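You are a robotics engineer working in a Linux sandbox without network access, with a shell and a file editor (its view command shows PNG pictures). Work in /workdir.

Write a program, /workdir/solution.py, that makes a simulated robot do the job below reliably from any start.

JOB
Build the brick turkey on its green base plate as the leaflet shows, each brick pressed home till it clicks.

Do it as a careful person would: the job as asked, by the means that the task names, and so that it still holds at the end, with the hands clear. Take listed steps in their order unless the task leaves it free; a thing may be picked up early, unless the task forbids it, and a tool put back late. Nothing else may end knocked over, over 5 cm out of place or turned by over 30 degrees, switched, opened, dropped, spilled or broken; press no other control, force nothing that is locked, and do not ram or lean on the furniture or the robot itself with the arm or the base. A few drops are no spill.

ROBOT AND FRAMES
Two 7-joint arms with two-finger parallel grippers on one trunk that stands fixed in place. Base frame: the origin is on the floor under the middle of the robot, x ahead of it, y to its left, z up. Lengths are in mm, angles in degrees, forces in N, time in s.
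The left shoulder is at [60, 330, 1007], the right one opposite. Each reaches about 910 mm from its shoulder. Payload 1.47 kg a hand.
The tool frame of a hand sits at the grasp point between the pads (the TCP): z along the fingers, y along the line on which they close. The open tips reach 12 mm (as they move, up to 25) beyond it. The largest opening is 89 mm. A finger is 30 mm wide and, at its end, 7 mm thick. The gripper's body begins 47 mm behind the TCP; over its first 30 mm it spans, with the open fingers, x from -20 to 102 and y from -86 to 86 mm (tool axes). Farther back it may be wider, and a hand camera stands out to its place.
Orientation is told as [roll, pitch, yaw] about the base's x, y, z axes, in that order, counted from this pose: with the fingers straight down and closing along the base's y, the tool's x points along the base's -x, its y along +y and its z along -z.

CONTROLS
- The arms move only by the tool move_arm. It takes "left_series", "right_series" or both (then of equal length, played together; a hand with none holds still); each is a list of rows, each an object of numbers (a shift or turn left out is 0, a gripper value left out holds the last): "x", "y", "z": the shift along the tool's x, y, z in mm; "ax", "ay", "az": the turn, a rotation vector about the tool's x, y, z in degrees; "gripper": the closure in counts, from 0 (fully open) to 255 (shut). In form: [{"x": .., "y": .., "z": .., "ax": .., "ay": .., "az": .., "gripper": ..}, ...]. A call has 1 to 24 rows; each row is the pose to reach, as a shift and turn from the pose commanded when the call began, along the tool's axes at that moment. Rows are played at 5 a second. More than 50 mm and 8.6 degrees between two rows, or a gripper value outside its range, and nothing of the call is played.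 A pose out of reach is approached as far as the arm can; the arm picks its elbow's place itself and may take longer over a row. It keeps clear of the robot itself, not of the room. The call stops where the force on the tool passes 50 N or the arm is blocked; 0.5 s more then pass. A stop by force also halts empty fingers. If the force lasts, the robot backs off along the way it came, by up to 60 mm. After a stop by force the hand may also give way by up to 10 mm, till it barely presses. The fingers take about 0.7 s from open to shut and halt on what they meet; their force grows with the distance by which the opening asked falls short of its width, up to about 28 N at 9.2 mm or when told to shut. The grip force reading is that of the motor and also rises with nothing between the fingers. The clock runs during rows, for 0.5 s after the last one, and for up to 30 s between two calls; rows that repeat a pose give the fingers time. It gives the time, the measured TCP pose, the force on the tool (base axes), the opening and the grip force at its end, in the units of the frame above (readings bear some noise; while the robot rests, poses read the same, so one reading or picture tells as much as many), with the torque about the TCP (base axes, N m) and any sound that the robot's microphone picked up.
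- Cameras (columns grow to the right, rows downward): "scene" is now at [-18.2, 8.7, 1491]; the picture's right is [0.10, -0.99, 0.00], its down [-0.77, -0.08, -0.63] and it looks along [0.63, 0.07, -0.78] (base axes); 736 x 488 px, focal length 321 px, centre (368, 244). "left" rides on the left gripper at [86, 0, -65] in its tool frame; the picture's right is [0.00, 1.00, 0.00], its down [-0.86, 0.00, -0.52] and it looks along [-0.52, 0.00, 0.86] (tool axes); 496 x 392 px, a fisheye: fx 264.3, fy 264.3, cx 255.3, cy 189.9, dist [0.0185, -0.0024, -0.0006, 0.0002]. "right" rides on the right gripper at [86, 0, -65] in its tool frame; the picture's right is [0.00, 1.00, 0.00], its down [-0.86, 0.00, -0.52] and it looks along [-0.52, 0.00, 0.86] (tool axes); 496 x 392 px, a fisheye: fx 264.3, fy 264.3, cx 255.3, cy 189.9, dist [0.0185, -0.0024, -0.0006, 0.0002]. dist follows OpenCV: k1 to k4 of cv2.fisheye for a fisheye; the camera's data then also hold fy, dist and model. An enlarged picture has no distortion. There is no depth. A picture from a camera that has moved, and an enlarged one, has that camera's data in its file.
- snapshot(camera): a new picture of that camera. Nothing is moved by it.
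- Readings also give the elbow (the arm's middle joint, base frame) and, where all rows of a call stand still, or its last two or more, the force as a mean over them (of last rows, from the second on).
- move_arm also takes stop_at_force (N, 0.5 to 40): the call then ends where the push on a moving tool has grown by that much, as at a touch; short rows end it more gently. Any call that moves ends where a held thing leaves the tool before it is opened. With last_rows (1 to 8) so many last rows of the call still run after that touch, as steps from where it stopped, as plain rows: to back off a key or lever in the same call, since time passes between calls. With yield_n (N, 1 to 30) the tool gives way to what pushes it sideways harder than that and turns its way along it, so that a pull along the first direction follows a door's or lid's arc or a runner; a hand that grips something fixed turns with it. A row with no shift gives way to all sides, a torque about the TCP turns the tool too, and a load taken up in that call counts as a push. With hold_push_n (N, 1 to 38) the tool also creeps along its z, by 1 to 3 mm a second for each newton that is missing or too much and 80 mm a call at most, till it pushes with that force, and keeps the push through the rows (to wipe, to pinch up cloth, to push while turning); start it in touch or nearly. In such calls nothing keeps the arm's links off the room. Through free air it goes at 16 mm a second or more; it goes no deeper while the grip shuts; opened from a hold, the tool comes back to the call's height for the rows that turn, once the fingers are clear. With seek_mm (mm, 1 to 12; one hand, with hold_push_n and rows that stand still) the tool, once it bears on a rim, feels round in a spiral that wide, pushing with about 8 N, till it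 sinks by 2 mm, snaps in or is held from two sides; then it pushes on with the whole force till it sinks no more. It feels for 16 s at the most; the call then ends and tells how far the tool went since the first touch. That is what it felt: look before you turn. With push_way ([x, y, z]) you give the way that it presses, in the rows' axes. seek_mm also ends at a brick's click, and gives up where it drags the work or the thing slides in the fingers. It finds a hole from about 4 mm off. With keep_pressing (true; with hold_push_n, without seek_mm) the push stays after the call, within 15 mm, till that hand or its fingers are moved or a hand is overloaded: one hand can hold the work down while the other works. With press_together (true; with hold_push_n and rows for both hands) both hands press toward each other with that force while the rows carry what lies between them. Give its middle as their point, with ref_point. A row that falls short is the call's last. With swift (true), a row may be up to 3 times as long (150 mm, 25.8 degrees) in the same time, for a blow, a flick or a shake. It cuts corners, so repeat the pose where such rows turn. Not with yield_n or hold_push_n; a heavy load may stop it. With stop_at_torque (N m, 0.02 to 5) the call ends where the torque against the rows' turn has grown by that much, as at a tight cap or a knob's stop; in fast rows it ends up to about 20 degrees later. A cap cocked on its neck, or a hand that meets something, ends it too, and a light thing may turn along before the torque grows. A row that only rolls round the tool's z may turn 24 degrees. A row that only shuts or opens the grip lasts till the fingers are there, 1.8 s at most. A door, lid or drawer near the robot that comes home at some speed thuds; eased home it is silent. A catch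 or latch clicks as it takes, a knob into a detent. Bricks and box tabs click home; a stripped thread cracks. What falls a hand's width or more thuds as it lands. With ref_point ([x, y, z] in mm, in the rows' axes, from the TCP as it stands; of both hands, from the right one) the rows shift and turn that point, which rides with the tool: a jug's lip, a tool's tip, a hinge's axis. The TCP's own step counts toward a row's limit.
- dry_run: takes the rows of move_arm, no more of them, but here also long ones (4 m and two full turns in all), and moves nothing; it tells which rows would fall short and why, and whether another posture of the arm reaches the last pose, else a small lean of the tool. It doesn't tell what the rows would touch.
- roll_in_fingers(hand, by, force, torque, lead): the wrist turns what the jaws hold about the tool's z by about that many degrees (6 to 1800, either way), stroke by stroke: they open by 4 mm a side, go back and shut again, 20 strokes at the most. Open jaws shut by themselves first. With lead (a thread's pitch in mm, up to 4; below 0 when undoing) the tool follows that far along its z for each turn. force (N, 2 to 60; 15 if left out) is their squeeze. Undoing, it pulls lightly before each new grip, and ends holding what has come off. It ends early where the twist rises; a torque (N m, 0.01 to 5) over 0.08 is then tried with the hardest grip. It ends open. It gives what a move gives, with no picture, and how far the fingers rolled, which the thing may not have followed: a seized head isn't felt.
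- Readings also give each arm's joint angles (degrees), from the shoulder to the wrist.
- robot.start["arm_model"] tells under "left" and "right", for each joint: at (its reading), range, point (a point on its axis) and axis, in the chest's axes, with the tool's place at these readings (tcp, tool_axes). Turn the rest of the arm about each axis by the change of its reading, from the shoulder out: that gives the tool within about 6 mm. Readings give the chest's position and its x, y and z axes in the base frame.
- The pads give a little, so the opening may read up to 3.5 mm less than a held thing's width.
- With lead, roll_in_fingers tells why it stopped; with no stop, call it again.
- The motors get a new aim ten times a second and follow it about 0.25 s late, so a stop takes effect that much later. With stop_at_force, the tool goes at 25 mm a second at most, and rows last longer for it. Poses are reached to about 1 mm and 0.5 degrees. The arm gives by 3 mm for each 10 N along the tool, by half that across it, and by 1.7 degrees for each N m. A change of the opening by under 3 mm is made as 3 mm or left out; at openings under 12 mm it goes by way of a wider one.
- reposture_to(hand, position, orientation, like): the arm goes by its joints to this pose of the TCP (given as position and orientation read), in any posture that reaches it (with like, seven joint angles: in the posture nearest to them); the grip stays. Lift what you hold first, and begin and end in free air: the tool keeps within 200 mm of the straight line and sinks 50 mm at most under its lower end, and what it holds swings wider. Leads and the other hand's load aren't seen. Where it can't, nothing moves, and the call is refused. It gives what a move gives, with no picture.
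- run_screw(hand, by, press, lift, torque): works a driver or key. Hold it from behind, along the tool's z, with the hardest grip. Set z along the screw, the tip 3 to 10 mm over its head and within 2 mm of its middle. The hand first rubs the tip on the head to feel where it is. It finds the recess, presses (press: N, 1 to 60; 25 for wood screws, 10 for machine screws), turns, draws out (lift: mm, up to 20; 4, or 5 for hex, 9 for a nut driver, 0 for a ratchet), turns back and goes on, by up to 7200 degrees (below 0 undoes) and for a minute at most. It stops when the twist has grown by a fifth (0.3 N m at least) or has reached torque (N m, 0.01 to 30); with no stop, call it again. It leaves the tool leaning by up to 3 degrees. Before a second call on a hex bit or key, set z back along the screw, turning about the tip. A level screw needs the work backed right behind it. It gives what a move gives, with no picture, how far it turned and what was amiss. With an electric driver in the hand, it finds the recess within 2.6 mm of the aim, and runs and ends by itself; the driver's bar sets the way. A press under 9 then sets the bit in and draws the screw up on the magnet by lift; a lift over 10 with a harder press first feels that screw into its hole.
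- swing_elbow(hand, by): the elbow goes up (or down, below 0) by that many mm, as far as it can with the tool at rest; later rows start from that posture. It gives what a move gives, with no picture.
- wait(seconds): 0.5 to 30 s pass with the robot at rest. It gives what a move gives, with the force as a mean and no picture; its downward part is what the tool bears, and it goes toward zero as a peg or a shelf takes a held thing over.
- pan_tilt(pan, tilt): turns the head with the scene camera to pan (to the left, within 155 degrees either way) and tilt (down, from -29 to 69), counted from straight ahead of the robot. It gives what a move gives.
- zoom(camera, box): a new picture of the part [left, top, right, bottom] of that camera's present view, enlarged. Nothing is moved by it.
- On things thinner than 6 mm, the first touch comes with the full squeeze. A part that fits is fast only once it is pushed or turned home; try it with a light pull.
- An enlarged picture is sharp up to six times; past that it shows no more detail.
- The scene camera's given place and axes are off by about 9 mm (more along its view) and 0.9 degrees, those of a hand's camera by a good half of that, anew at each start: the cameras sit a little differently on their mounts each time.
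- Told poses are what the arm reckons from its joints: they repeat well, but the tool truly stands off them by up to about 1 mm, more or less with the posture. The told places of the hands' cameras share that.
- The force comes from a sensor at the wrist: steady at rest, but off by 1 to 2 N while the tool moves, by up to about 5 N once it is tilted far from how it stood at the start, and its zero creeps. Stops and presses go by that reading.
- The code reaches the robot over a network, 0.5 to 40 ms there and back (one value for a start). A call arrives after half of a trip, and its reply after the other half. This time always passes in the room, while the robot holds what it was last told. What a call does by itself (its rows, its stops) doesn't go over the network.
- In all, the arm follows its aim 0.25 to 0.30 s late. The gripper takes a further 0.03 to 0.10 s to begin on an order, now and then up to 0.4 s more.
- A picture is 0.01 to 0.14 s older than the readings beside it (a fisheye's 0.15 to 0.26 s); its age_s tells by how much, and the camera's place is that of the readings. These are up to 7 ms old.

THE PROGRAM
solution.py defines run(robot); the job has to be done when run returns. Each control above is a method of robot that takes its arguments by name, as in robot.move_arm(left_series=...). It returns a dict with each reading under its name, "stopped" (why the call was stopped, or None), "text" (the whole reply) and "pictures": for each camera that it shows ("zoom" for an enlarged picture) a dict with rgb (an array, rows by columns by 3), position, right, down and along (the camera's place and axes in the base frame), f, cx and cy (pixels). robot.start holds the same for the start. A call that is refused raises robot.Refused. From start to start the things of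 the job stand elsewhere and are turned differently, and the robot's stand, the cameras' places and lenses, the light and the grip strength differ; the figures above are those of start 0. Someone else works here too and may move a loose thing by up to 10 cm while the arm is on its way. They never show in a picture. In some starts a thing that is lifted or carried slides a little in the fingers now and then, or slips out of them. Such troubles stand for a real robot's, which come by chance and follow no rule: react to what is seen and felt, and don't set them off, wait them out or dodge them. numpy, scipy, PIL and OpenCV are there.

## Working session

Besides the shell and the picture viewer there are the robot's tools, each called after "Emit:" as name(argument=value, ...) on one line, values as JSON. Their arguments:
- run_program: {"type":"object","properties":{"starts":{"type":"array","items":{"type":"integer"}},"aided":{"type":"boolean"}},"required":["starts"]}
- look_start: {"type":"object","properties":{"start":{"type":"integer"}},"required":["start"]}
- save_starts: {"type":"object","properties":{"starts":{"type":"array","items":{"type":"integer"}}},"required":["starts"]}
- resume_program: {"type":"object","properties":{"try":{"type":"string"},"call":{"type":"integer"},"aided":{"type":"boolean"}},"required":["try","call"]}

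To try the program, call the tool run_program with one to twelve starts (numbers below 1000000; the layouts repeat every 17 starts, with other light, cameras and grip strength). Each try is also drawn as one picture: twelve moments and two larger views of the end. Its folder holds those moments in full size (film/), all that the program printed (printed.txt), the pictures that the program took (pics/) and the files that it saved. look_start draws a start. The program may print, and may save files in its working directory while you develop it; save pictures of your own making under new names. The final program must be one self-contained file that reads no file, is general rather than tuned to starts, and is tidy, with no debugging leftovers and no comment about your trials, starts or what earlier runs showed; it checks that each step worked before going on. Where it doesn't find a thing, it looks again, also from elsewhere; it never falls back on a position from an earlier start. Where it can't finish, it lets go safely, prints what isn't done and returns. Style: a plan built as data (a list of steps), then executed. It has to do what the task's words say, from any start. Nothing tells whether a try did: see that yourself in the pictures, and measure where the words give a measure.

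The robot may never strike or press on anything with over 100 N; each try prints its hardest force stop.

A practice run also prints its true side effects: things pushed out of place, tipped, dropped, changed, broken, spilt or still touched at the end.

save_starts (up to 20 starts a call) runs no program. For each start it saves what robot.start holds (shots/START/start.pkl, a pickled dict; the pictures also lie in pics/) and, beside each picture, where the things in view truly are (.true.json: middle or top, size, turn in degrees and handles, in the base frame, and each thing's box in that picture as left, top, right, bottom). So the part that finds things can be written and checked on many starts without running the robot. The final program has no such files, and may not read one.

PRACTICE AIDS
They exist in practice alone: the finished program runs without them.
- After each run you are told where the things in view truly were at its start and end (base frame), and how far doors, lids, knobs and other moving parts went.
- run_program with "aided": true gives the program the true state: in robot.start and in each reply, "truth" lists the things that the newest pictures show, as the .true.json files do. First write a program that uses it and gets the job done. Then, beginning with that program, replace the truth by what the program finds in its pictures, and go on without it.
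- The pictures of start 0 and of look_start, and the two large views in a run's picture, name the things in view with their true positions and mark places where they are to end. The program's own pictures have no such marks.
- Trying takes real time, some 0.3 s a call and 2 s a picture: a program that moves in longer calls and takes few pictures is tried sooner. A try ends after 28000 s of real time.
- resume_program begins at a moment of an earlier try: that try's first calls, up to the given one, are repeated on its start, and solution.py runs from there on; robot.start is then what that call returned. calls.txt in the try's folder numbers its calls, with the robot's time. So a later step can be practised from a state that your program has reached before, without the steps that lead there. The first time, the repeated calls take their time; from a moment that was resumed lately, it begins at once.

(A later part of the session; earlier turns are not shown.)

```bash
cd /workdir && cat src/50_arm.py src/55_grips.py
```

```text
# ---------------------------------------------------------------- the arms

SHOULDER = np.array([60.0, 330.0, 1007.0])
ARM_LENGTH, WRIST_OFFSET, HAND_LENGTH = 648.0, 76.0, 247.0
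TWIST_LIMIT = 162.0
PARK, PARK_YAW, PARK_JOINTS = (260.0, 500.0, 1000.0), 120.0, [-40, -45, 0, 147, 0, 78, -100]
MAX_OPENING = 89.0
ROW_SHIFT, ROW_TURN, ROWS_PER_CALL = 44.0, 8.0, 20
TOOL_AXES = np.diag([-1.0, 1.0, -1.0, 1.0])


class Setback(Exception):
    """Something didn't go as meant, so the step has to begin anew."""


def tip_length(opening):
    """How far the fingertips reach beyond the TCP."""
    return np.interp(opening, (0, 19, 31, 40, 50, 65, 75, 89), (24.2, 24.9, 24.6, 24.1, 22.8, 19.7, 17.1, 11.9))


@cache
def hand_solids(opening):
    """The gripper's shape in the hand frame: camera and body, fingers, knuckles."""
    tip, pad = -tip_length(opening), opening / 2
    finger = [(pad, tip), (pad + 7, tip), (pad + 11, tip + 36), (pad, tip + 36)]
    knuckle = [(pad, tip + 36), (pad + 20, tip + 36), (pad + 42, tip + 55), (pad + 42, 120), (0, 120)]
    return [Solid.box((-105, 20), (-42, 42), (47, 300)), Solid.box((-50, 50), (-50, 50), (77, 300))] + [
        Solid([(x, side * y, z) for x in (-half, half) for y, z in shape])
        for shape, half in ((finger, 15), (knuckle, 20)) for side in (1, -1)]


def line(start, goal, step=ROW_SHIFT):
    """The rows of a straight move."""
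    change = difference(goal, start)
    count = int(np.ceil(max(norm(change[:3]) / step, norm(change[3:]) / ROW_TURN, 0.5)))
    return [nudged(start, change * (i + 1) / count) for i in range(count)]


def zoom(robot, camera, lens, frame, points):
    """An enlarged picture of the part of the camera's view that holds the points."""
    local = apply(inv(frame), points)
    aside = norm(local[:, :2], axis=1, keepdims=True) + 1e-9
    angle = np.arctan2(aside, local[:, 2:])
    spread = angle if lens.get("model") == "fisheye" else np.tan(angle.clip(0, 1.4))
    pixels = [lens["cx"], lens["cy"]] + lens["f"] * spread * local[:, :2] / aside
    size = np.array(lens["rgb"].shape[1::-1])
    low, high = pixels.min(axis=0).clip(0, size - 40), pixels.max(axis=0).clip(40, size)
    return robot.zoom(camera=camera, box=[float(v) for v in (*low, *high)])["pictures"]["zoom"]


class Arm:
    """One arm. Its hand frame sits at the TCP, with z up along the fingers, y along the line on
    which they close, and the camera on the -x side."""

    def __init__(self, robot, side, bench):
        self.robot, self.side, self.bench, self.readings = robot, side, bench, robot.start
        self.sign = 1 if side == "left" else -1
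        self.shoulder = SHOULDER * [1, self.sign, 1]
        self.lens = robot.start["pictures"][side]
        self.mount = inv(self.hand) @ camera_frame(self.lens)
        self.correction = np.eye(4)
        self.calibrated = self.parked = False
        self.aim, self.held, self.clicks = self.hand, None, 0

    def read(self, name):
        return self.readings[f"{self.side}_{name}"]

    @property
    def hand(self):
        frame = pose(self.read("position"))
        frame[:3, :3] = Rotation.from_euler("xyz", self.read("orientation"), degrees=True).as_matrix()
        return frame

    def polar(self, hand):
        """A pose as seen from the shoulder: radius, azimuth, height, the wrist's twist from the
        middle of its range, and the lean as a rotation vector."""
        out = hand[:2, 3] - self.shoulder[:2]
        azimuth, yaw = np.degrees(np.arctan2(out[1], out[0])), yaw_of(hand)
        lean = difference(hand, pose(yaw=yaw))[3:]
        return np.r_[norm(out), azimuth, hand[2, 3], wrapped(yaw - azimuth - 180), lean]

    def from_polar(self, values):
        radius, azimuth, height, twist, *lean = values
        return pose((*(self.shoulder[:2] + radius * heading(azimuth)), height), azimuth + twist + 180, lean)

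    def slack(self, hand):
        """How much farther than this pose the arm could stretch."""
        wrist = apply(hand, (0, 0, HAND_LENGTH)) - self.shoulder
        along = wrist @ hand[:3, 2]
        return ARM_LENGTH - np.hypot(along, norm(wrist - along * hand[:3, 2]) - WRIST_OFFSET)

    def radius(self, place):
        return norm(np.asarray(place)[..., :2] - self.shoulder[:2], axis=-1)

    def reaches(self, hand):
        """A hand that leans far has to point away from the shoulder, and not be close to it."""
        slack, twist = self.slack(hand), abs(self.polar(hand)[3])
        return slack > 3 and twist < TWIST_LIMIT and (tilt_of(hand) < 35 or twist < 45 and slack < 330)

    def note(self, readings, aim):
        """Takes in a reply, and keeps track of the commanded pose, from which rows are counted.
        The arm reaches that pose only roughly, so the readings correct it only bit by bit."""
        self.readings = readings
        self.clicks += "click" in str(readings.get("heard"))
        miss = difference(self.hand, aim)
        pushing, astray = norm(self.read("ft_force")) > 5, norm(miss[:3]) > 2.5 or norm(miss[3:]) > 1.3
        self.aim = nudged(aim, miss * (0 if pushing else 1 if astray else 0.2))

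    def play(self, poses, opening=None, **options):
        """Moves the hand through the poses. Returns why it stopped early, if it did."""
        self.parked = False
        grip = {} if opening is None else {"gripper": round(255 * (1 - opening / MAX_OPENING))}
        for first in range(0, len(poses), ROWS_PER_CALL):
            batch, back = poses[first:][:ROWS_PER_CALL], TOOL_AXES @ inv(self.aim)
            changes = [difference(back @ goal @ TOOL_AXES, np.eye(4)) for goal in batch]
            rows = [dict(zip(("x", "y", "z", "ax", "ay", "az"), map(float, c)), **grip) for c in changes]
            self.readings = self.robot.move_arm(**{f"{self.side}_series": rows}, **options)
            if stopped := self.readings["stopped"]:
                way, made = difference(batch[-1], self.aim), difference(self.hand, self.aim)
                self.note(self.readings, nudged(self.aim, way * (made[:3] @ way[:3]) / (way[:3] @ way[:3] + 1e-6)))
                return stopped
            self.note(self.readings, batch[-1])
        return None

    def follow(self, poses, opening=None, **options):
        """Like play, where nothing should be in the way."""
        if stopped := self.play(poses, opening, **options):
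            raise Setback(stopped)

    def move(self, goal, opening=None):
        self.follow(line(self.aim, goal), opening)

    def feel(self, goal, force=5.0, step=4.0):
        """Moves slowly toward the goal. Returns whether the hand met something on the way."""
        return bool(self.play(line(self.aim, goal, step), stop_at_force=force))

    def settle(self, goal, tolerances, point=(0, 0, 0)):
        """Comes down on the goal afresh until that point of the hand is within the tolerances
        (sideways, in height) of its place, since the arm doesn't make steps under a mm."""
        for _ in range(5):
            miss = apply(goal, point) - apply(self.hand, point)
            if norm(miss[:2]) < tolerances[0] and abs(miss[2]) < tolerances[1]:
                return
            self.follow([raised(goal, 4), goal])

    def grip(self, opening):
        self.follow([self.hand], opening)
        return self.read("width")

    def let_go(self, play):
        """Opens the fingers by this much, and gives the brick that they held."""
        brick, self.held = Brick(self.held.kind, self.hand @ self.held.frame), None
        self.bench.loose.append(brick)
        self.grip(min(self.read("width") + play, MAX_OPENING))
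        return brick

    def travel(self, goal, opening=None):
        """Goes round the shoulder to the goal, over what lies on the table and short of what stands behind."""
        start, end = self.polar(self.aim), self.polar(goal)
        wrist = self.sign * self.read("joint angles")[6]
        start[3] = wrist + wrapped(start[3] - wrist)
        change = end - start
        shift = norm([change[0], np.radians(change[1]) * max(start[0], end[0]), change[2]])
        turn = np.hypot(change[1] + change[3], norm(change[4:]))
        if shift < 15 and turn < 15:
            return self.move(goal, opening)
        poses = [self.aim]
        for part in np.linspace(0, 1, 2 + int(max(shift / ROW_SHIFT, turn / ROW_TURN))):
            values = start + part * change
            while 0 < part < 1 and self.bench.room_to_clutter(self.from_polar(values)) < 15:
                values[0] -= 10
            way = self.from_polar(values)
            way = raised(way, max(0, self.bench.cruise(way[:2, 3]) - way[2, 3]))
            if part > 0:
                poses += line(poses[-1], way, ROW_SHIFT + 2)
            elif way[2, 3] > poses[-1][2, 3] + 3:
                poses += line(poses[-1], way) + [way]
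        if poses[-1][2, 3] > goal[2, 3] + 1:
            poses += [poses[-1]] + line(poses[-1], goal)
        self.follow(poses[1:], opening)

    def park(self):
        """Takes the arm out of the way, and its elbow back up."""
        if self.parked:
            return
        position, yaw = np.array(PARK) * [1, self.sign, 1], PARK_YAW * self.sign
        self.travel(pose(position, yaw))
        if abs(self.read("joint angles")[2]) > 15:
            with suppress(self.robot.Refused):
                self.note(self.robot.reposture_to(hand=self.side, position=position.tolist(),
                                                  orientation=[0, 0, yaw], like=PARK_JOINTS), pose(position, yaw))
        self.parked = True

    def look(self, points):
        self.note(self.robot.wait(seconds=0.5), self.aim)
        frame = self.hand @ self.mount @ self.correction
        return View(zoom(self.robot, self.side, self.lens, frame, points), self.correction)

    def blinds(self):
        """The parts of the gripper that can get in the camera's way."""
        return [(solid, self.hand) for solid in hand_solids(round(self.read("width")))[2:]]


# ---------------------------------------------------------------- grips

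TIP_HEIGHT, PLATE_TIP_HEIGHT = 7.5, 1.7
LOOK_HEIGHT = 45.0
LEAN_RANGE = (-20, 55)


@dataclass
class Grip:
    """A way to hold a brick: the hand's pose in the brick's frame, and the width between the pads."""
    frame: np.ndarray
    width: float

    @property
    def tilt(self):
        """The brick's tilt when it is set down: none, unless the hand would have to lean too far."""
        axis, fingers = self.frame[:3, 1], self.frame[:3, 2]
        lean = np.degrees(np.arctan2(np.cross(UP, fingers) @ axis, fingers[2]))
        return axis * (np.clip(lean, *LEAN_RANGE) - lean)


def falls_back(kind, tilt):
    """Whether a brick that is let go on an edge, with this tilt, falls away from upright."""
    if norm(tilt) < 5:
        return False
    corners = apply(pose(tilt=tilt), kind.hull - UP * kind.height / 2)
    return corners[corners[:, 2].argmin()] @ np.cross(tilt, UP) / norm(tilt) < 1.5


@dataclass
class Way:
    """A way to take a brick. frame is the brick's pose, or one that looks the same."""
    cost: float
    arm: Arm
    brick: Brick
    frame: np.ndarray
    grip: Grip
    opening: float


def grips_for(step):
    """The grips with which the step's brick can be put in its place."""
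    kind, grips = step.kind, []
    shift = apply(pose(yaw=-step.turn), (*step.hand_shift, 0))[:2]
    height = TIP_HEIGHT if kind.height >= BRICK_H else PLATE_TIP_HEIGHT
    for turn in np.subtract(step.hand_turns, step.turn):
        width = 2 * kind.half[int(turn % 180 == 0)]
        grips.append(Grip(pose((*shift, height + tip_length(width)), turn), width))
    return grips


def grips_to_move(brick):
    """Grips that will do to carry a brick elsewhere, however it lies, each with a cost."""
    kind, axes, up = brick.kind, brick.frame[:3, :2].T, brick.frame[2, :3]
    if kind.form == "round" and abs(up[2]) < 0.7:
        axes = [np.cross(brick.frame[:3, 2], UP)] * 2
    up = np.sign(up) * (abs(up) == abs(up).max())
    bottom, top = np.percentile(brick.corners[:, 2], (0, 100))
    for index, sign, lean, shift, rise in product((0, 1), (1, -1), (0, -11, 11, -20, 20), (0, -7, 7), range(0, 13, 3)):
        across, width = sign * axes[index] / norm(axes[index]), 2 * kind.half[index]
        if abs(across[2]) > 0.45:
            continue
        ahead = np.cross(across, UP) / norm(np.cross(across, UP))
        tips = pose(brick.centre + shift * ahead)
        tips[:3, :3] = np.c_[ahead, across, np.cross(ahead, across)] @ pose(tilt=(0, lean, 0))[:3, :3]
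        tips[2, 3] = max(bottom + 1 + abs(tips[2, :2]) @ (15, width / 2 + 7), top - 35) + rise
        tips = inv(brick.frame) @ tips
        by_lip = kind.form == "slope" and index == 0 and up[2] > 0
        overlap = (SLOPE_LIP if by_lip else (kind.body.corners @ up).max()) - tips[:3, 3] @ up
        if overlap > 2:
            grip = Grip(tips @ pose(tip_length(width) * UP), width)
            cost = 5 * (abs(shift) + abs(lean) + abs(rise - 6)) + 150 * max(0, 5 - overlap) + 15 * max(0, 10 - overlap)
            yield grip, cost + 10 * norm(grip.tilt) + 1000 * falls_back(kind, grip.tilt)


def symmetries(brick):
    return [brick.frame @ pose(yaw=turn) for turn in range(0, 360, brick.kind.period)]
```

```bash
cd /workdir && cat src/60_build.py
```

```text
# ---------------------------------------------------------------- building

EASY_RADIUS, EASY_GAP = 640.0, 140.0
ATTEMPTS = 5
CLICK_FORCE = 28.0
ARM_STIFFNESS = 1.25
PRESS_SLANT = 0.22
TURNS = sorted(range(-150, 181, 30), key=abs)
ASIDE, HOVER = 2.5, STUD_H + 2
HAND_CAMERA_SPREAD = (6, 6, 10, 0.6, 0.6, 0.6)
SCENE_CAMERA_SPREAD = (9, 9, 20, 1, 1, 1)


def box_round(centre, reach):
    return np.asarray(centre) + np.array(list(product(*[(-r, r) for r in reach])))


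class Builder:
    def __init__(self, robot):
        self.robot, self.bench = robot, Bench()
        self.arms = [Arm(robot, side, self.bench) for side in ("left", "right")]
        self.scene_correction = None
        self.todo, self.setbacks = [], 0
        self.random = np.random.default_rng(0)

    # ------------------------------------------------------------ looking

    def scene_view(self, centre, reach):
        lens = self.robot.start["pictures"]["scene"]
        correction = np.eye(4) if self.scene_correction is None else self.scene_correction
        points = centre + np.array([(reach[0], 0, 0), (-reach[0], 0, 0), (0, reach[1], 0), (0, -reach[1], 0)])
        return View(zoom(self.robot, "scene", lens, camera_frame(lens) @ correction, points), correction)

    def survey(self):
        """Finds the mat, the model and the bricks still to be used, with the arms out of the way."""
        bench = self.bench
        for arm in sorted(self.arms, key=lambda arm: -arm.read("position")[2]):
            arm.park()
        near = bench.find_mat(self.scene_view((600, 0, bench.level), (400, 800)))
        known = bench.base
        sighting = bench.find_model(self.scene_view(near, (150, 150)), near)
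        if self.scene_correction is None and known is not None and any(arm.calibrated for arm in self.arms):
            if abs(wrapped(yaw_of(known) - yaw_of(sighting.frame))) > 90:
                known = known @ pose(yaw=180)
            self.scene_correction, base, _ = calibrate([sighting], known, [0.1] * 6, SCENE_CAMERA_SPREAD)
            bench.place_model(base)
            bench.find_mat(self.scene_view((600, 0, bench.level), (400, 800)))
        elif not any(arm.calibrated for arm in self.arms):
            bench.level = bench.base[2, 3]
        middle = np.r_[bench.mat.mean(axis=0), bench.level]
        centres = [middle + [20, y, 8] for y in (-360, 0, 360)]
        charts = [Chart(self.scene_view(centre, (240, 260)), centre, (260, 260)) for centre in centres]
        bench.find_loose(charts, [step.kind for step in self.todo] if self.scene_correction is not None else [])

    def engage(self, arm):
        """Makes this the arm at work."""
        for other in self.arms:
            if other is not arm:
                other.park()
        if not arm.calibrated:
            self.calibrate_hand(arm)

    def calibrate_hand(self, arm):
        """Finds how the hand's camera sits, from three views of the model and a touch on its top."""
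        bench, sightings = self.bench, []

        def go(inward, sideways, twist, height):
            radius, azimuth = arm.polar(bench.base)[:2]
            arm.travel(arm.from_polar((min(radius, 710) - inward, azimuth + np.degrees(sideways / radius),
                                       bench.top + height, twist, 0, 0, 0)), MAX_OPENING)

        stations = ((30, -30, -90), (50, 0, 0), (30, 30, 90))[::arm.sign]
        if not any(other.calibrated for other in self.arms):
            go(*stations[0], 160)
            self.find_level(arm)
        for station in stations:
            go(*station, 95)
            sightings.append(self.sight_model(arm, 30, (10, 10, 10, 2, 2, 5)))
            bench.base = sightings[-1].frame
        bench.base = pose(np.mean([s.frame[:3, 3] for s in sightings], axis=0), yaw_of(bench.base))
        self.touch_model(arm)
        level = arm.hand[2, 3] - tip_length(0) - (bench.top - bench.level)
        arm.move(raised(arm.hand, 50))
        correction, base, misfit = calibrate(sightings, levelled(bench.base, level),
                                             (20, 20, 0.01, 0.01, 0.01, 10), HAND_CAMERA_SPREAD)
        if misfit > 4:
            raise Setback("the views of the base plate disagree")
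        arm.correction, arm.calibrated, bench.base, bench.level = correction, True, base, level

    def find_level(self, arm):
        """Finds the plate at any height near that which the head's camera gave."""
        bench = self.bench
        view = arm.look(box_round(bench.base[:3, 3], (110, 110, 0)))
        sightings = [spot(view, bench.built, turned(raised(bench.base, height), (0, -4, 4)), 60,
                          (10, 10, 15, 2, 2, 5), arm.blinds()) for height in range(-60, 61, 20)]
        best = max(filter(None, sightings), key=lambda sighting: sighting.support, default=None)
        if best is None:
            raise Setback("the base plate isn't where it was")
        bench.base, bench.level = best.frame, best.frame[2, 3]

    def sight_model(self, arm, radius, spread, view=None, blinds=()):
        bench = self.bench
        view = view or arm.look(box_round(bench.base[:3, 3], (75, 75, 0)))
        guesses = turned(bench.base, (0, -4, 4) if radius > 10 else (0,))
        sighting = spot(view, bench.built, guesses, radius, spread, arm.blinds() + list(blinds))
        if sighting is None:
            raise Setback("the model isn't where it was")
        return sighting

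    def locate_model(self, arm, radius, view=None, blinds=()):
        bench = self.bench
        sighting = self.sight_model(arm, radius, (5, 5, 1, 0.5, 0.5, 5), view, blinds)
        bench.base = sighting.steadied(levelled(bench.base, bench.level), np.inf)

    def touch_model(self, arm):
        """Sets the shut fingertips on the model's highest studs."""
        bench = self.bench
        kind, place = max(bench.built, key=lambda part: part[1][2, 3] + part[0].height)
        top = apply(bench.base @ place, (*kind.studs.mean(axis=0), kind.height + STUD_H + tip_length(0)))
        radius, azimuth = arm.polar(pose(top))[:2]
        hand = arm.from_polar((min(radius, 705), azimuth, top[2], np.clip(arm.polar(arm.hand)[3], -90, 90), 0, 0, 0))
        arm.travel(raised(hand, 30), 0)
        if not arm.feel(raised(hand, -25), force=3, step=3):
            raise Setback("the fingers didn't meet the model")

    # ------------------------------------------------------------ choosing grips

    def pick_cost(self, arm, brick, frame, grip):
        """What it costs this arm to take the brick so, and the opening to come with; None if it can't.
        After setbacks the cost is partly chance, so that other ways get tried."""
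        bench, hand = self.bench, frame @ grip.frame
        if tilt_of(hand) > 35 or not (arm.reaches(hand) and arm.reaches(raised(hand, LOOK_HEIGHT))):
            return None
        for play, cost in ((12, 0), (7, 60)):
            opening = min(grip.width + play, MAX_OPENING)
            if (bench.room_below(hand, opening) > -1 and bench.room(hand, opening, brick) > 2
                    and (gap := bench.room_to_clutter(hand, opening)) > 3):
                twist = arm.polar(hand)[3]
                cost += abs(twist - arm.polar(arm.hand)[3]) + 8 * max(0, abs(twist) - 130)
                cost += 200 * arm.parked + 5 * max(0, 25 - arm.slack(hand)) + 20 * max(0, 20 - gap)
                return cost + self.random.uniform(0, 300 * max(0, self.setbacks - 1)), opening
        return None

    def ways(self, step, bricks):
        """The ways to take one of the bricks straight to its place, best first."""
        ways = []
        for arm, grip in product(self.arms, grips_for(step)):
            goal = self.bench.base @ step.place @ grip.frame
            if not arm.reaches(raised(goal, 30)):
                continue
            for brick in bricks:
                for frame in symmetries(brick):
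                    if pick := self.pick_cost(arm, brick, frame, grip):
                        turn = abs(arm.polar(goal)[3] - arm.polar(frame @ grip.frame)[3])
                        stretch = 10 * max(0, 35 - arm.slack(goal)) + 8 * max(0, abs(arm.polar(goal)[3]) - 130)
                        ways.append(Way(pick[0] + turn + stretch, arm, brick, frame, grip, pick[1]))
        return sorted(ways, key=lambda way: way.cost)

    def ways_to_move(self, brick):
        ways = [Way(pick[0] + cost, arm, brick, brick.frame, grip, pick[1])
                for arm, (grip, cost) in product(self.arms, grips_to_move(brick))
                if (pick := self.pick_cost(arm, brick, brick.frame, grip))]
        return sorted(ways, key=lambda way: way.cost)

    # ------------------------------------------------------------ taking and moving bricks

    def look_closely(self, way):
        """Goes over the brick, and gives its pose as the hand's camera sees it."""
        arm, brick, frame = way.arm, way.brick, way.frame
        for _ in range(3):
            arm.travel(raised(frame @ way.grip.frame, LOOK_HEIGHT), way.opening)
            view = arm.look(box_round(brick.centre, (brick.kind.radius + 22,) * 2 + (12,)))
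            guesses = turned(frame, (0, -8, 8)) + ([levelled(frame, frame[2, 3])] if tilt_of(frame) < 35 else [])
            blinds = arm.blinds() + self.bench.model_blinds()
            sighting = spot(view, [(brick.kind, np.eye(4))], guesses, 20, (8, 8, 4, 6, 6, 10), blinds)
            if sighting is None:
                self.bench.loose.remove(brick)
                raise Setback(f"the {brick.kind.name} isn't where it was")
            change = difference(sighting.frame, frame)
            frame = brick.frame = sighting.frame
            if norm(change[:3]) < 12 and norm(change[3:]) < 10:
                break
        return sighting.steadied(levelled(frame, self.bench.level), 3, 2)

    def pick(self, way):
        """Takes the brick. Where the fingertips have to be low, they first feel for what it lies on."""
        arm, brick, grip = way.arm, way.brick, way.grip
        self.engage(arm)
        frame = self.look_closely(way)
        hand = frame @ grip.frame
        tips = min(apply(hand, solid.corners)[:, 2].min() for solid in hand_solids(round(way.opening)))
        gap = min(tips - apply(frame, brick.kind.hull)[:, 2].min(), self.bench.room_below(hand, way.opening))
        low = gap < 4
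        arm.move(hand @ pose((0, 0, 25)))
        if arm.feel(hand @ pose((0, 0, -(gap + 3) * low)), force=3 if low else 5, step=3 if low else 5):
            rise = arm.hand[2, 3] + max(gap, 1) * low - hand[2, 3]
            if rise > 3:
                raise Setback(f"the fingers met something beside the {brick.kind.name}")
            hand, frame = raised(hand, rise), raised(frame, rise * low)
        arm.settle(hand, (0.8, 0.6 if low else 2))
        if arm.grip(0) > grip.width + 3.5:
            arm.grip(way.opening)
            arm.move(raised(arm.hand, 1.5))
            arm.grip(0)
        if abs(arm.read("width") - grip.width) > 3.5:
            arm.grip(max(way.opening, arm.read("width") + 6))
            raise Setback(f"the fingers didn't close on the {brick.kind.name}")
        self.bench.loose.remove(brick)
        arm.held = Brick(brick.kind, inv(arm.hand) @ frame)

    def free_places(self, arm, near, keep_clear=()):
        """Places on the mat with room all round, the nearest first."""
        bench = self.bench
        places = bench.places(45)
        gaps = cdist(places, [bench.base[:2, 3], *keep_clear]).min(axis=1) - 95
        for brick in bench.loose:
            gaps = np.minimum(gaps, norm(places - brick.centre[:2], axis=1) - brick.kind.radius)
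        cost = norm(places - near, axis=1) + 8 * (65 - gaps).clip(0) + 3 * (arm.radius(places) - 620).clip(0)
        return places[np.argsort(cost)][np.sort(cost) < cost.min() + 500]

    def relocate(self, brick, step=None, keep_clear=()):
        """Carries a brick to a free place; given a step, to one from which that step can be done.
        One that lies on its side or its top is set down on an edge, so that it tips over."""
        bench = self.bench
        for way in self.ways_to_move(brick)[:8]:
            arm, tipping = way.arm, norm(way.grip.tilt) > 5
            yaw = yaw_of(brick.frame @ way.grip.frame) - yaw_of(pose(tilt=way.grip.tilt) @ way.grip.frame)
            turns = TURNS[::-1] if falls_back(brick.kind, way.grip.tilt) else TURNS
            for place, turn in product(self.free_places(arm, brick.centre[:2], keep_clear)[::5], turns):
                frame = resting(brick.kind, np.r_[place, bench.level], yaw + turn, way.grip.tilt)
                hand = frame @ way.grip.frame
                if (arm.reaches(raised(hand, LOOK_HEIGHT)) and bench.room(hand, way.opening, brick) > 6
                        and bench.room_to_clutter(hand) > 20
                        and (tipping or not step or self.ways(step, [Brick(brick.kind, frame)]))):
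                    self.pick(way)
                    self.set_down(arm, frame)
                    if tipping:
                        self.survey()
                    return True
        return False

    def set_down(self, arm, frame):
        """Puts the held brick on the mat in this pose."""
        hand = frame @ inv(arm.held.frame)
        arm.travel(raised(hand, 20))
        arm.feel(raised(hand, -6), force=3, step=3)
        arm.let_go(10)
        arm.move(raised(arm.hand, LOOK_HEIGHT))

    # ------------------------------------------------------------ bringing the model near

    def strain(self, places):
        """By how much these places are too far from an arm, or too near the leaflet, to build at ease."""
        gaps = cdist(places, self.bench.clutter[:, :2]).min(axis=1, initial=np.inf)
        radii = np.max([arm.radius(places) for arm in self.arms], axis=0)
        return np.maximum(radii - EASY_RADIUS, EASY_GAP - gaps).clip(0)

    def bring_near(self):
        """Slides the model over the mat to where both arms work at ease, clearing its way first."""
        bench = self.bench
        here, sites = bench.base[:2, 3], bench.places(70)
        strains = self.strain(sites)
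        if self.strain([here])[0] < strains.min() + (18 if len(bench.built) == 1 else 45):
            return
        sites = sites[strains < strains.min() + 5]

        def in_the_way(site):
            corners = apply(bench.base, BASE.body.corners)
            swept = Solid(np.r_[corners - 30 * UP, corners + np.r_[site - here, 60], corners + 60 * UP,
                                corners + np.r_[site - here, -30]])
            return [b for b in bench.loose if swept.distance(apply(b.frame, b.kind.points)).min() < 15]

        site = min(sites, key=lambda site: norm(site - here) + 100 * len(in_the_way(site)))
        for _ in range(len(bench.loose)):
            if not any(self.relocate(brick, keep_clear=np.linspace(here, site, 5)) for brick in in_the_way(site)):
                break
        arm = min(self.arms, key=lambda arm: arm.radius(here))
        self.engage(arm)
        self.touch_model(arm)
        start = arm.hand
        arm.play([start] * 4 + line(start, pose((*(site - here), 0)) @ start, 6), hold_push_n=8)
        bench.base = pose((*(arm.hand - start)[:2, 3], 0)) @ bench.base
        arm.move(raised(arm.hand, 60), MAX_OPENING)
        self.locate_model(arm, 30)
        bench.place_model(bench.base)

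    # ------------------------------------------------------------ attaching a brick

    def measure(self, arm, step, guesses, radius):
        """Finds the step's brick and the model in one picture, and gives the brick's sighting."""
        bench, kind = self.bench, step.kind
        around = box_round((bench.base @ step.place)[:3, 3], (55, 55, 0))
        view = arm.look(np.r_[around, apply(guesses[0], kind.hull)])
        brick = spot(view, [(kind, np.eye(4))], guesses, 8, (3, 3, 3, 3, 3, 3), arm.blinds())
        if brick is None:
            raise Setback(f"the {kind.name} isn't where it should be")
        self.locate_model(arm, radius, view, [(kind, brick.frame)])
        return brick

    def measure_held(self, arm, step):
        """Measures the model and the held brick, which may have slid or turned between the pads."""
        slides = [pose((0, 0, z), tilt=(0, turn, 0)) for z in (0, -3, 3, -7) for turn in (0, -7, 7, -15, 15)]
        middle = pose(arm.held.centre)
        guesses = [arm.hand @ middle @ slide @ inv(middle) @ arm.held.frame for slide in slides]
        sighting = self.measure(arm, step, guesses, 24)
        arm.held.frame = inv(arm.hand) @ sighting.steadied(arm.hand @ arm.held.frame, 2)

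    def misplacement(self, step, frame):
        """How far a brick in this pose is from its place: (sideways, upward)."""
        offset = (inv(self.bench.base @ step.place) @ frame)[:3, 3]
        return norm(offset[:2]), offset[2]

    def over(self, arm, step, height, aside):
        """The hand's pose that has the held brick this high over its place."""
        offset = pose((*(aside * np.array(step.away)), height))
        return self.bench.base @ offset @ step.place @ inv(arm.held.frame)

    def press(self, arm, force):
        """Pushes down till the force is reached, slanting toward the shoulder, since the arm
        gives way outward. Returns whether a click was heard."""
        start, clicks = arm.aim, arm.clicks
        inward = -heading(arm.polar(start)[1])
        goal = pose(np.r_[PRESS_SLANT * inward, -1] * (force / ARM_STIFFNESS + 8)) @ start
        if not arm.play(line(start, goal, 1.8), stop_at_force=force):
            arm.move(arm.hand)
        return arm.clicks > clicks

    def line_up(self, arm, step):
        """Brings the held brick down beside its neighbours, and sets it on its studs. It is in
        line with them if it comes to rest a mm below their tops."""
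        bench = self.bench
        clear = max(bench.top - (bench.base @ step.place)[2, 3], STUD_H) + 14
        arm.travel(self.over(arm, step, clear, ASIDE))
        for _ in range(3):
            self.measure_held(arm, step)
            change = difference(self.over(arm, step, clear, ASIDE), arm.hand)
            if norm(change[:3]) < 5 and norm(change[3:]) < 3:
                break
            arm.move(self.over(arm, step, clear, ASIDE))
        arm.follow(line(arm.aim, self.over(arm, step, clear - 4, ASIDE)))
        if arm.feel(self.over(arm, step, HOVER, ASIDE), step=5):
            raise Setback(f"the {step.kind.name} met something on its way down")
        for _ in range(3):
            arm.settle(self.over(arm, step, HOVER, 0.15), (0.35, 2), arm.held.frame[:3, 3])
            arm.feel(raised(arm.hand, -10), force=2.5, step=1.5)
            sideways, upward = self.misplacement(step, arm.hand @ arm.held.frame)
            if sideways < 0.6 and upward < STUD_H - 0.4:
                return
            arm.follow([raised(arm.hand, 2.5)])
        arm.feel(raised(arm.hand, -10), force=2.5, step=1.5)

    def attach(self, arm, step):
        """Presses the held brick onto its place and lets go. Returns whether it is home."""
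        self.line_up(arm, step)
        clicked = self.press(arm, CLICK_FORCE)
        brick = arm.let_go(8)
        return self.drive_home(arm, step, brick, clicked)

    def drive_home(self, arm, step, brick, clicked):
        """Until the brick has clicked, looks how it sits and presses it with the fingertips.
        Returns False if it is off its studs and has to be taken again."""
        bench, hand = self.bench, arm.hand
        for force in (CLICK_FORCE, CLICK_FORCE + 8, None):
            if clicked:
                break
            arm.move(raised(hand, 40))
            seat = bench.base @ step.place
            brick.frame = self.measure(arm, step, [seat, raised(seat, STUD_H)], 8).frame
            sideways, upward = self.misplacement(step, brick.frame)
            if upward > 2 and (sideways > 1 or force is None):
                return False
            if force:
                seat, opening = bench.base @ step.place, arm.read("width")
                tips = levelled(hand, seat[2, 3] + step.kind.height + 2 * STUD_H + tip_length(0) + 4)
                tips[:2, 3] = apply(bench.base, step.place[:3, 3] + (*step.hand_shift, 0))[:2]
                arm.grip(0)
                arm.move(tips)
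                arm.feel(raised(tips, -14), force=3, step=2)
                clicked = self.press(arm, force)
                if not clicked:
                    arm.move(raised(hand, 40))
                    arm.grip(opening)
        bench.loose.remove(brick)
        bench.built.append((step.kind, step.place))
        arm.move(raised(hand, 40))
        return True

    # ------------------------------------------------------------ the whole job

    def make_way(self, step, bricks):
        """Moves one of the bricks, or else a neighbour of theirs, so that it can be taken."""
        def distance(other):
            return min(norm(other.centre - brick.centre) for brick in bricks)

        neighbours = sorted((b for b in self.bench.loose if 0 < distance(b) < 110), key=distance)
        if not (any(self.relocate(b, step) for b in bricks) or any(self.relocate(b) for b in neighbours)):
            raise Setback(f"no {step.kind.name} can be taken")

    def do(self, step):
        bench = self.bench
        self.bring_near()
        for _ in range(6):
            bricks = [brick for brick in bench.loose if brick.kind is step.kind]
            bricks = [brick for brick in bricks if bench.on_model(brick)] or bricks
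            if not bricks:
                raise Setback(f"no {step.kind.name} is in view")
            if ways := self.ways(step, bricks):
                self.pick(ways[0])
                if self.attach(ways[0].arm, step):
                    return
            else:
                self.make_way(step, bricks)
        raise Setback(f"the {step.kind.name} doesn't go on")

    def empty_hands(self):
        """Lifts the hands clear, and puts down what they still hold."""
        for arm in self.arms:
            if arm.parked:
                continue
            arm.play(line(arm.hand, raised(arm.hand, max(0, self.bench.cruise(arm.hand[:2, 3]) - arm.hand[2, 3]))))
            if arm.held and arm.read("width") > 5:
                place = self.free_places(arm, arm.hand[:2, 3])[0]
                hand = arm.from_polar((*arm.polar(pose((*place, 0)))[:3], 90, 0, 0, 0))
                self.set_down(arm, pose((*place, self.bench.level), yaw_of(hand @ arm.held.frame)))
            arm.held = None

    def get_bearings(self):
        self.empty_hands()
        self.survey()
        if self.scene_correction is None:
            self.engage(min(self.arms, key=lambda arm: arm.radius(self.bench.base[:3, 3])))
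            self.survey()

    def build(self, plan):
        self.todo, lost = list(plan), True
        while self.todo and self.setbacks < ATTEMPTS:
            try:
                if lost:
                    self.get_bearings()
                self.do(self.todo[0])
                self.todo.pop(0)
                self.setbacks, lost = 0, False
            except Setback as setback:
                print(f"{self.todo[0]}: {setback}")
                self.setbacks, lost = self.setbacks + 1, True
        with suppress(Setback):
            self.empty_hands()
        for arm in self.arms:
            with suppress(Setback):
                arm.park()
        print("Not done: " + ", ".join(map(str, self.todo)) if self.todo else "The turkey is built.")


def run(robot):
    Builder(robot).build(PLAN)
```

```bash
cd /workdir && cat src/30_view.py src/40_find.py
```

```text
# ---------------------------------------------------------------- pictures

def camera_frame(picture):
    """The camera's told pose: x to the right, y down and z ahead."""
    frame = pose(picture["position"])
    axes = np.c_[picture["right"], picture["down"], picture["along"]]
    frame[:3, :3] = Rotation.from_matrix(axes).as_matrix()
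    return frame


class View:
    """An undistorted picture with its camera, whose told pose is put right by correction."""

    def __init__(self, picture, correction=np.eye(4)):
        self.told = camera_frame(picture)
        self.frame = self.told @ correction
        self.focal = picture["f"]
        self.centre = np.array([picture["cx"], picture["cy"]]) - 0.5
        self.rgb = picture["rgb"].astype(np.float32)
        self.size = np.array(self.rgb.shape[1::-1])
        smooth = cv2.GaussianBlur(self.rgb, (0, 0), 0.7)
        self.slopes = [cv2.Sobel(smooth, cv2.CV_32F, *d, scale=1 / 8) for d in ((1, 0), (0, 1))]
        self.level = cv2.GaussianBlur(norm(self.rgb, axis=2), (0, 0), 4) + 25

    @property
    def eye(self):
        return self.frame[:3, 3]

    def project(self, points, frame=None):
        local = apply(inv(self.frame if frame is None else frame), points)
        return self.centre + self.focal * local[..., :2] / np.maximum(local[..., 2:], 1)

    def contains(self, pixels, margin=3):
        return ((pixels > margin) & (pixels < self.size - 1 - margin)).all(axis=-1)

    def scale(self, point):
        """Pixels to the mm at this point."""
        return self.focal / max(1, (point - self.eye) @ self.frame[:3, 2])

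    def edges_across(self, pixels, normals, reach):
        """The edges that lines through the pixels cross: their offsets and their strengths (0..1)."""
        steps = np.arange(-np.ceil(reach) - 1, np.ceil(reach) + 2)
        line = (pixels[:, None] + steps[:, None] * normals[:, None]).astype(np.float32)
        dx, dy = (cv2.remap(slope, line, None, cv2.INTER_LINEAR) for slope in self.slopes)
        nx, ny = normals.T[:, :, None, None]
        across, along = norm(dx * nx + dy * ny, axis=2), norm(dx * ny - dy * nx, axis=2)
        before, here, after = across[:, :-2], across[:, 1:-1], across[:, 2:]
        peak = (here > before) & (here >= after)
        offsets = steps[1:-1] + peak * 0.5 * (after - before) / np.maximum(2 * here - before - after, 1e-6)
        level = cv2.remap(self.level, pixels[:, None].astype(np.float32), None, cv2.INTER_LINEAR,
                          borderMode=cv2.BORDER_REPLICATE)
        contrast = (peak * (here - 1.5 * along[:, 1:-1]).clip(0) / level) ** 2
        return offsets, contrast / (contrast + EDGE_CONTRAST ** 2)


EDGE_CONTRAST = 0.025


class Outline:
    """The edges that a view should show of a rigid group of parts, each a (kind, pose in the group)."""

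    def __init__(self, view, parts, frame, blinds=()):
        """blinds are (shape, pose in the base frame) of other things that may be in the way."""
        self.view = view
        columns = []
        for index, (kind, place) in enumerate(parts):
            shown = kind.facing(apply(inv(frame @ place), view.eye))
            columns.append((apply(place, kind.points[shown]), kind.tangents[shown] @ place[:3, :3].T,
                            kind.on_stud[shown], np.full(shown.sum(), index)))
        columns = [np.concatenate(column) for column in zip(*columns)]
        points = apply(frame, columns[0])
        hidden = np.zeros(len(points), bool)
        for shape, place in [(kind, frame @ place) for kind, place in parts] + list(blinds):
            back = inv(place)
            hidden |= shape.hides(apply(back, points), apply(back, view.eye))
        inside = view.contains(view.project(points))
        self.in_view = inside[~hidden].mean() if not hidden.all() else 0.0
        self.points, self.tangents, self.on_stud, self.part = (c[inside & ~hidden] for c in columns)

    def match(self, frame, blur, which=slice(None)):
        """For each point: its pixel and normal, the offset of the picture's edge, and a weight."""
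        points = self.points[which]
        pixels = self.view.project(apply(frame, points))
        ahead = self.view.project(apply(frame, points + 0.1 * self.tangents[which])) - pixels
        normals = ahead[:, ::-1] * [1, -1] / np.maximum(norm(ahead, axis=1), 1e-9)[:, None]
        offsets, strengths = self.view.edges_across(pixels, normals, 2.5 * blur)
        chances = strengths * np.exp(-0.5 * (offsets / blur) ** 2)
        total = chances.sum(axis=1)
        return pixels, normals, (chances * offsets).sum(axis=1) / (total + 1e-9), total / (total + 0.25)

    def fit(self, frame, prior, spread, blurs):
        """Draws the pose onto the picture's edges, from coarse to fine (blurs, in mm), while it
        is held to the prior with the given spread in each of its six coordinates."""
        scale = self.view.scale(frame[:3, 3])
        stiffness = np.diag(1 / np.square(spread))
        for blur in blurs:
            which = ~self.on_stud if blur > 1.3 else np.ones(len(self.points), bool)
            if which.sum() < 8:
                continue
            blur = max(blur * scale, 0.7)
            for _ in range(3):
                pixels, normals, offsets, weights = self.match(frame, blur, which)
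                moved = (self.view.project(apply(nudged(frame, 0.01 * d), self.points[which]))
                         for d in np.eye(6))
                rates = np.array([((m - pixels) * normals).sum(axis=1) / 0.01 for m in moved]).T
                weighted = rates.T * weights / blur ** 2
                pull = weighted @ offsets + stiffness @ difference(prior, frame)
                frame = nudged(frame, np.linalg.solve(weighted @ rates + stiffness, pull))
        return frame

    def support(self, frame, which=slice(None)):
        """The share of the edges that the picture bears out."""
        if len(self.points[which]) < 8:
            return 0.0
        blur = max(0.3 * self.view.scale(frame[:3, 3]), 0.7)
        return float(self.match(frame, blur, which)[3].mean() / 0.8)


# ---------------------------------------------------------------- finding things

# Ranges of hue, saturation and brightness, with the mat taken as white.
COLOURS = {
    "green": ((100, 170), (0.35, 1.0), (0.15, 2.0)),
    "red": ((-15, 12), (0.55, 1.0), (0.20, 2.0)),
    "orange": ((13, 31), (0.73, 1.0), (0.33, 2.0)),
    "yellow": ((32, 55), (0.68, 1.0), (0.33, 2.0)),
    "brown": ((5, 36), (0.16, 0.73), (0.10, 0.52)),
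    "black": ((-60, 300), (0.00, 0.33), (0.00, 0.3)),
    "white": ((-60, 300), (0.00, 0.13), (0.62, 2.0)),
}
CLEARLY_SEEN, BARELY_SEEN = 0.68, 0.52
COARSE, MEDIUM, FINE = (3, 2, 1.4), (1, 0.6), (0.4, 0.3)


def corners_of(parts, frame):
    return np.concatenate([apply(frame @ place, kind.hull) for kind, place in parts])


class Sighting:
    """A group of parts fitted to a view, starting from a guess that is good to a few mm."""

    def __init__(self, view, parts, guess, spread, blinds=()):
        self.view, self.parts = view, parts
        outline = Outline(view, parts, guess, blinds)
        fits = [outline.fit(guess, guess, spread, blurs) for blurs in (COARSE + MEDIUM, MEDIUM)]
        rough = max(fits, key=outline.support)
        self.outline = Outline(view, parts, rough, blinds)
        self.frame = self.outline.fit(rough, guess, spread, FINE)
        self.support = self.outline.support(self.frame)
        self.body_support = self.outline.support(self.frame, ~self.outline.on_stud)

    @property
    def evidence(self):
        """Grows with the length of the edges that the picture bears out, less those it doesn't."""
        return len(self.outline.points) * (self.support - 0.5)

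    @property
    def corners(self):
        return corners_of(self.parts, self.frame)

    def steadied(self, expected, tilt_limit, height_limit=0.0):
        """The pose fitted anew with the expected tilt and height, as far as they lie within these
        limits of what was seen: a picture tells them less well than the rest."""
        change = difference(self.frame, expected)
        if norm(change[3:5]) > tilt_limit:
            return self.frame
        free = np.array([1, 1, abs(change[2]) > height_limit, 0, 0, 1])
        guess = nudged(expected, change * free)
        return self.outline.fit(guess, guess, np.where(free, 3, 0.03), MEDIUM + FINE)


class Chart:
    """A view redrawn from above, at one cell to the mm, on the level plane through centre."""

    def __init__(self, view, centre, reach):
        self.view, self.level = view, centre[2]
        self.corner = centre[:2] - reach
        self.places = np.mgrid[:2 * reach[0] + 1, :2 * reach[1] + 1].transpose(1, 2, 0) + self.corner
        pixels = view.project(np.insert(self.places, 2, self.level, axis=2)).astype(np.float32)
        self.seen = view.contains(pixels)
        smooth = cv2.GaussianBlur(view.rgb, (0, 0), 0.5 * max(1, view.scale(centre)))
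        self.rgb = cv2.remap(smooth, pixels, None, cv2.INTER_LINEAR, borderMode=cv2.BORDER_REPLICATE)

    @cached_property
    def edges(self):
        """For each of eight directions, how strong an edge runs that way at or beside each cell."""
        dx, dy = np.gradient(self.rgb, axis=(0, 1))
        level = cv2.GaussianBlur(norm(self.rgb, axis=2), (0, 0), 3) + 25
        layers = []
        for tx, ty in (heading(22.5 * i).astype(np.float32) for i in range(8)):
            across, along = norm(dx * ty - dy * tx, axis=2), norm(dx * tx + dy * ty, axis=2)
            contrast = ((across - 1.5 * along).clip(0) / level) ** 2
            strength = self.seen * contrast / (contrast + (2 * EDGE_CONTRAST) ** 2)
            layers.append(cv2.GaussianBlur(cv2.dilate(strength, np.ones((2, 2))), (0, 0), 0.7))
        return np.array(layers)

    @cached_property
    def hsv(self):
        pixels = self.rgb[self.seen]
        white = np.median(pixels[pixels[:, 2] >= np.percentile(pixels[:, 2], 88)], axis=0)
        hsv = cv2.cvtColor(self.rgb / white, cv2.COLOR_RGB2HSV)
        hsv[..., 0] = (hsv[..., 0] + 60) % 360 - 60
        return hsv

    def coloured(self, colour):
        low, high = np.transpose(COLOURS[colour])
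        return self.seen & ((self.hsv >= low) & (self.hsv <= high)).all(axis=2)

    def covered(self, points, margin=0):
        """The cells behind the convex hull of the points, and within margin of it."""
        mask = np.zeros(self.seen.shape, np.uint8)
        hull = cv2.convexHull(self.cells(points)[:, ::-1].round().astype(np.int32))
        cv2.fillConvexPoly(mask, hull, 1)
        if margin:
            cv2.polylines(mask, [hull], True, 1, 2 * margin)
        return mask > 0

    def cells(self, points):
        """Where the points appear on the chart."""
        eye = self.view.eye
        return eye[:2] + (self.level - eye[2]) / (points[:, 2:] - eye[2]) * (points[:, :2] - eye[:2]) - self.corner

    def search(self, parts, frames, shifts, blinds=(), count=3):
        """Tries each frame at each shift, and gives the poses whose edges match best."""
        results = []
        for frame in frames:
            outline = Outline(self.view, parts, frame, blinds)
            pick = slice(None, None, 1 + len(outline.points) // 400)
            points, tangents = outline.points[pick], outline.tangents[pick]
            if len(points) < 20:
                continue
            cells = self.cells(apply(frame, points))
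            ahead = self.cells(apply(frame, points + tangents)) - cells
            direction = np.round(np.arctan2(ahead[:, 1], ahead[:, 0]) * 8 / np.pi).astype(int) % 8
            at = (np.round(cells).astype(int) + shifts[:, None]).clip(0, np.array(self.seen.shape) - 1)
            scores = self.edges[direction, at[..., 0], at[..., 1]].mean(axis=1)
            results.append((scores.max(), pose((*shifts[scores.argmax()], 0)) @ frame))
        return [frame for _, frame in sorted(results, key=lambda result: -result[0])[:count]]


def turned(frame, turns):
    return [nudged(frame, np.array([0, 0, 0, 0, 0, turn])) for turn in turns]


def spot(view, parts, guesses, radius, spread, blinds=()):
    """The best sighting of the parts within radius of one of the guesses, or None."""
    size = int(radius + parts[0][0].radius + 45)
    chart = Chart(view, apply(guesses[0], (0, 0, parts[0][0].height)), (size, size))
    shifts = np.array([s for s in product(range(-radius, radius + 1, 2), repeat=2) if np.hypot(*s) <= radius])
    frames = guesses[:1] + chart.search(parts, guesses, shifts, blinds)
    best = max((Sighting(view, parts, frame, spread, blinds) for frame in frames), key=lambda s: s.support)
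    return best if min(best.support, best.body_support) > BARELY_SEEN else None


def calibrate(sightings, frame, frame_spread, camera_spread):
    """The correction of a camera's told pose, and the pose of one thing, that agree best with
    its sightings of that thing. Also gives the mean misfit in pixels."""
    seen = []
    for sighting in sightings:
        view, outline = sighting.view, sighting.outline
        pixels, normals, offsets, weights = outline.match(sighting.frame, max(0.7, 0.3 * view.scale(frame[:3, 3])))
        seen.append((view, outline.points, pixels + normals * offsets[:, None], normals * np.sqrt(weights)[:, None]))

    def misfits(x):
        correction, placed = nudged(np.eye(4), x[:6]), nudged(frame, x[6:])
        return np.concatenate([((view.project(apply(placed, points), view.told @ correction) - pixels)
                                * normals).sum(axis=1) for view, points, pixels, normals in seen])

    spread = np.r_[camera_spread, frame_spread]
    x = least_squares(lambda x: np.r_[misfits(x * spread) / 5, x], np.zeros(12)).x * spread
    return nudged(np.eye(4), x[:6]), nudged(frame, x[6:]), float(abs(misfits(x)).mean())


def share(mask, width):
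    """How much of the square round each cell is set."""
    return cv2.blur(mask.astype(np.float32), (width, width))


def largest_patch(mask):
    count, labels, stats, _ = cv2.connectedComponentsWithStats((share(mask, 7) > 0.7).astype(np.uint8))
    return labels == 1 + stats[1:, cv2.CC_STAT_AREA].argmax() if count > 1 else np.zeros_like(mask)


def resting(kind, place, yaw, tilt):
    """The pose of a brick that is tilted and turned so, and rests on the place."""
    frame = pose(yaw=yaw) @ pose(tilt=tilt)
    corners = apply(frame, kind.hull)
    frame[:3, 3] = place - np.r_[apply(frame, (0, 0, kind.height / 2))[:2], corners[:, 2].min()]
    return frame


UPRIGHT = [(0, 0, 0)]
LEANING = [(*(18 * heading(angle)), 0) for angle in range(0, 360, 90)]
TUMBLED = [(*(90 * heading(angle)), 0) for angle in range(0, 360, 90)] + [(180, 0, 0)]


def identify(chart, kinds, tilts, place, shifts, blinds):
    """Sightings of bricks of these kinds, with these tilts, near the place."""
    sightings = []
    for kind in kinds:
        parts, yaws = [(kind, np.eye(4))], range(0, kind.period if tilts is UPRIGHT else 360, 10)
        frames = [resting(kind, place, yaw, tilt) for yaw, tilt in product(yaws, kind.distinct(tilts))]
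        sightings += [Sighting(chart.view, parts, frame, (8, 8, 4, 8, 8, 10), blinds)
                      for frame in chart.search(parts, frames, shifts, blinds)]
    return [sighting for sighting in sightings if sighting.outline.in_view > 0.9]


def find_bricks(chart, kinds, tilts, level, free, blinds):
    """Sightings of loose bricks at the patches of their colours on the free cells of the chart."""
    found = []
    for colour in COLOURS:
        candidates = [kind for kind in kinds if kind.colour == colour]
        left = chart.coloured(colour) & free
        while candidates and (filled := share(left, 23)).max() > 0.5:
            peak = np.array(np.unravel_index(filled.argmax(), filled.shape))
            shifts = np.argwhere(filled[::2, ::2] > 0.35) * 2 - peak
            place = np.r_[peak + chart.corner, level]
            sightings = identify(chart, candidates, tilts, place, shifts[norm(shifts, axis=1) < 32], blinds)
            for sighting in sightings:
                inside, rim = chart.covered(sighting.corners), chart.covered(sighting.corners, 6)
                spill = left[rim & ~chart.covered(sighting.corners, 1)].mean()
                sighting.support -= 0.3 * max(0, spill - 0.1) + 0.3 * max(0, 0.5 - left[inside].mean())
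            left &= norm(chart.places - place[:2], axis=2) > 22
            best = max(sightings, key=lambda sighting: sighting.evidence, default=None)
            if best and best.support > BARELY_SEEN:
                found.append(best)
                left &= ~chart.covered(best.corners, 4)
    return found
```

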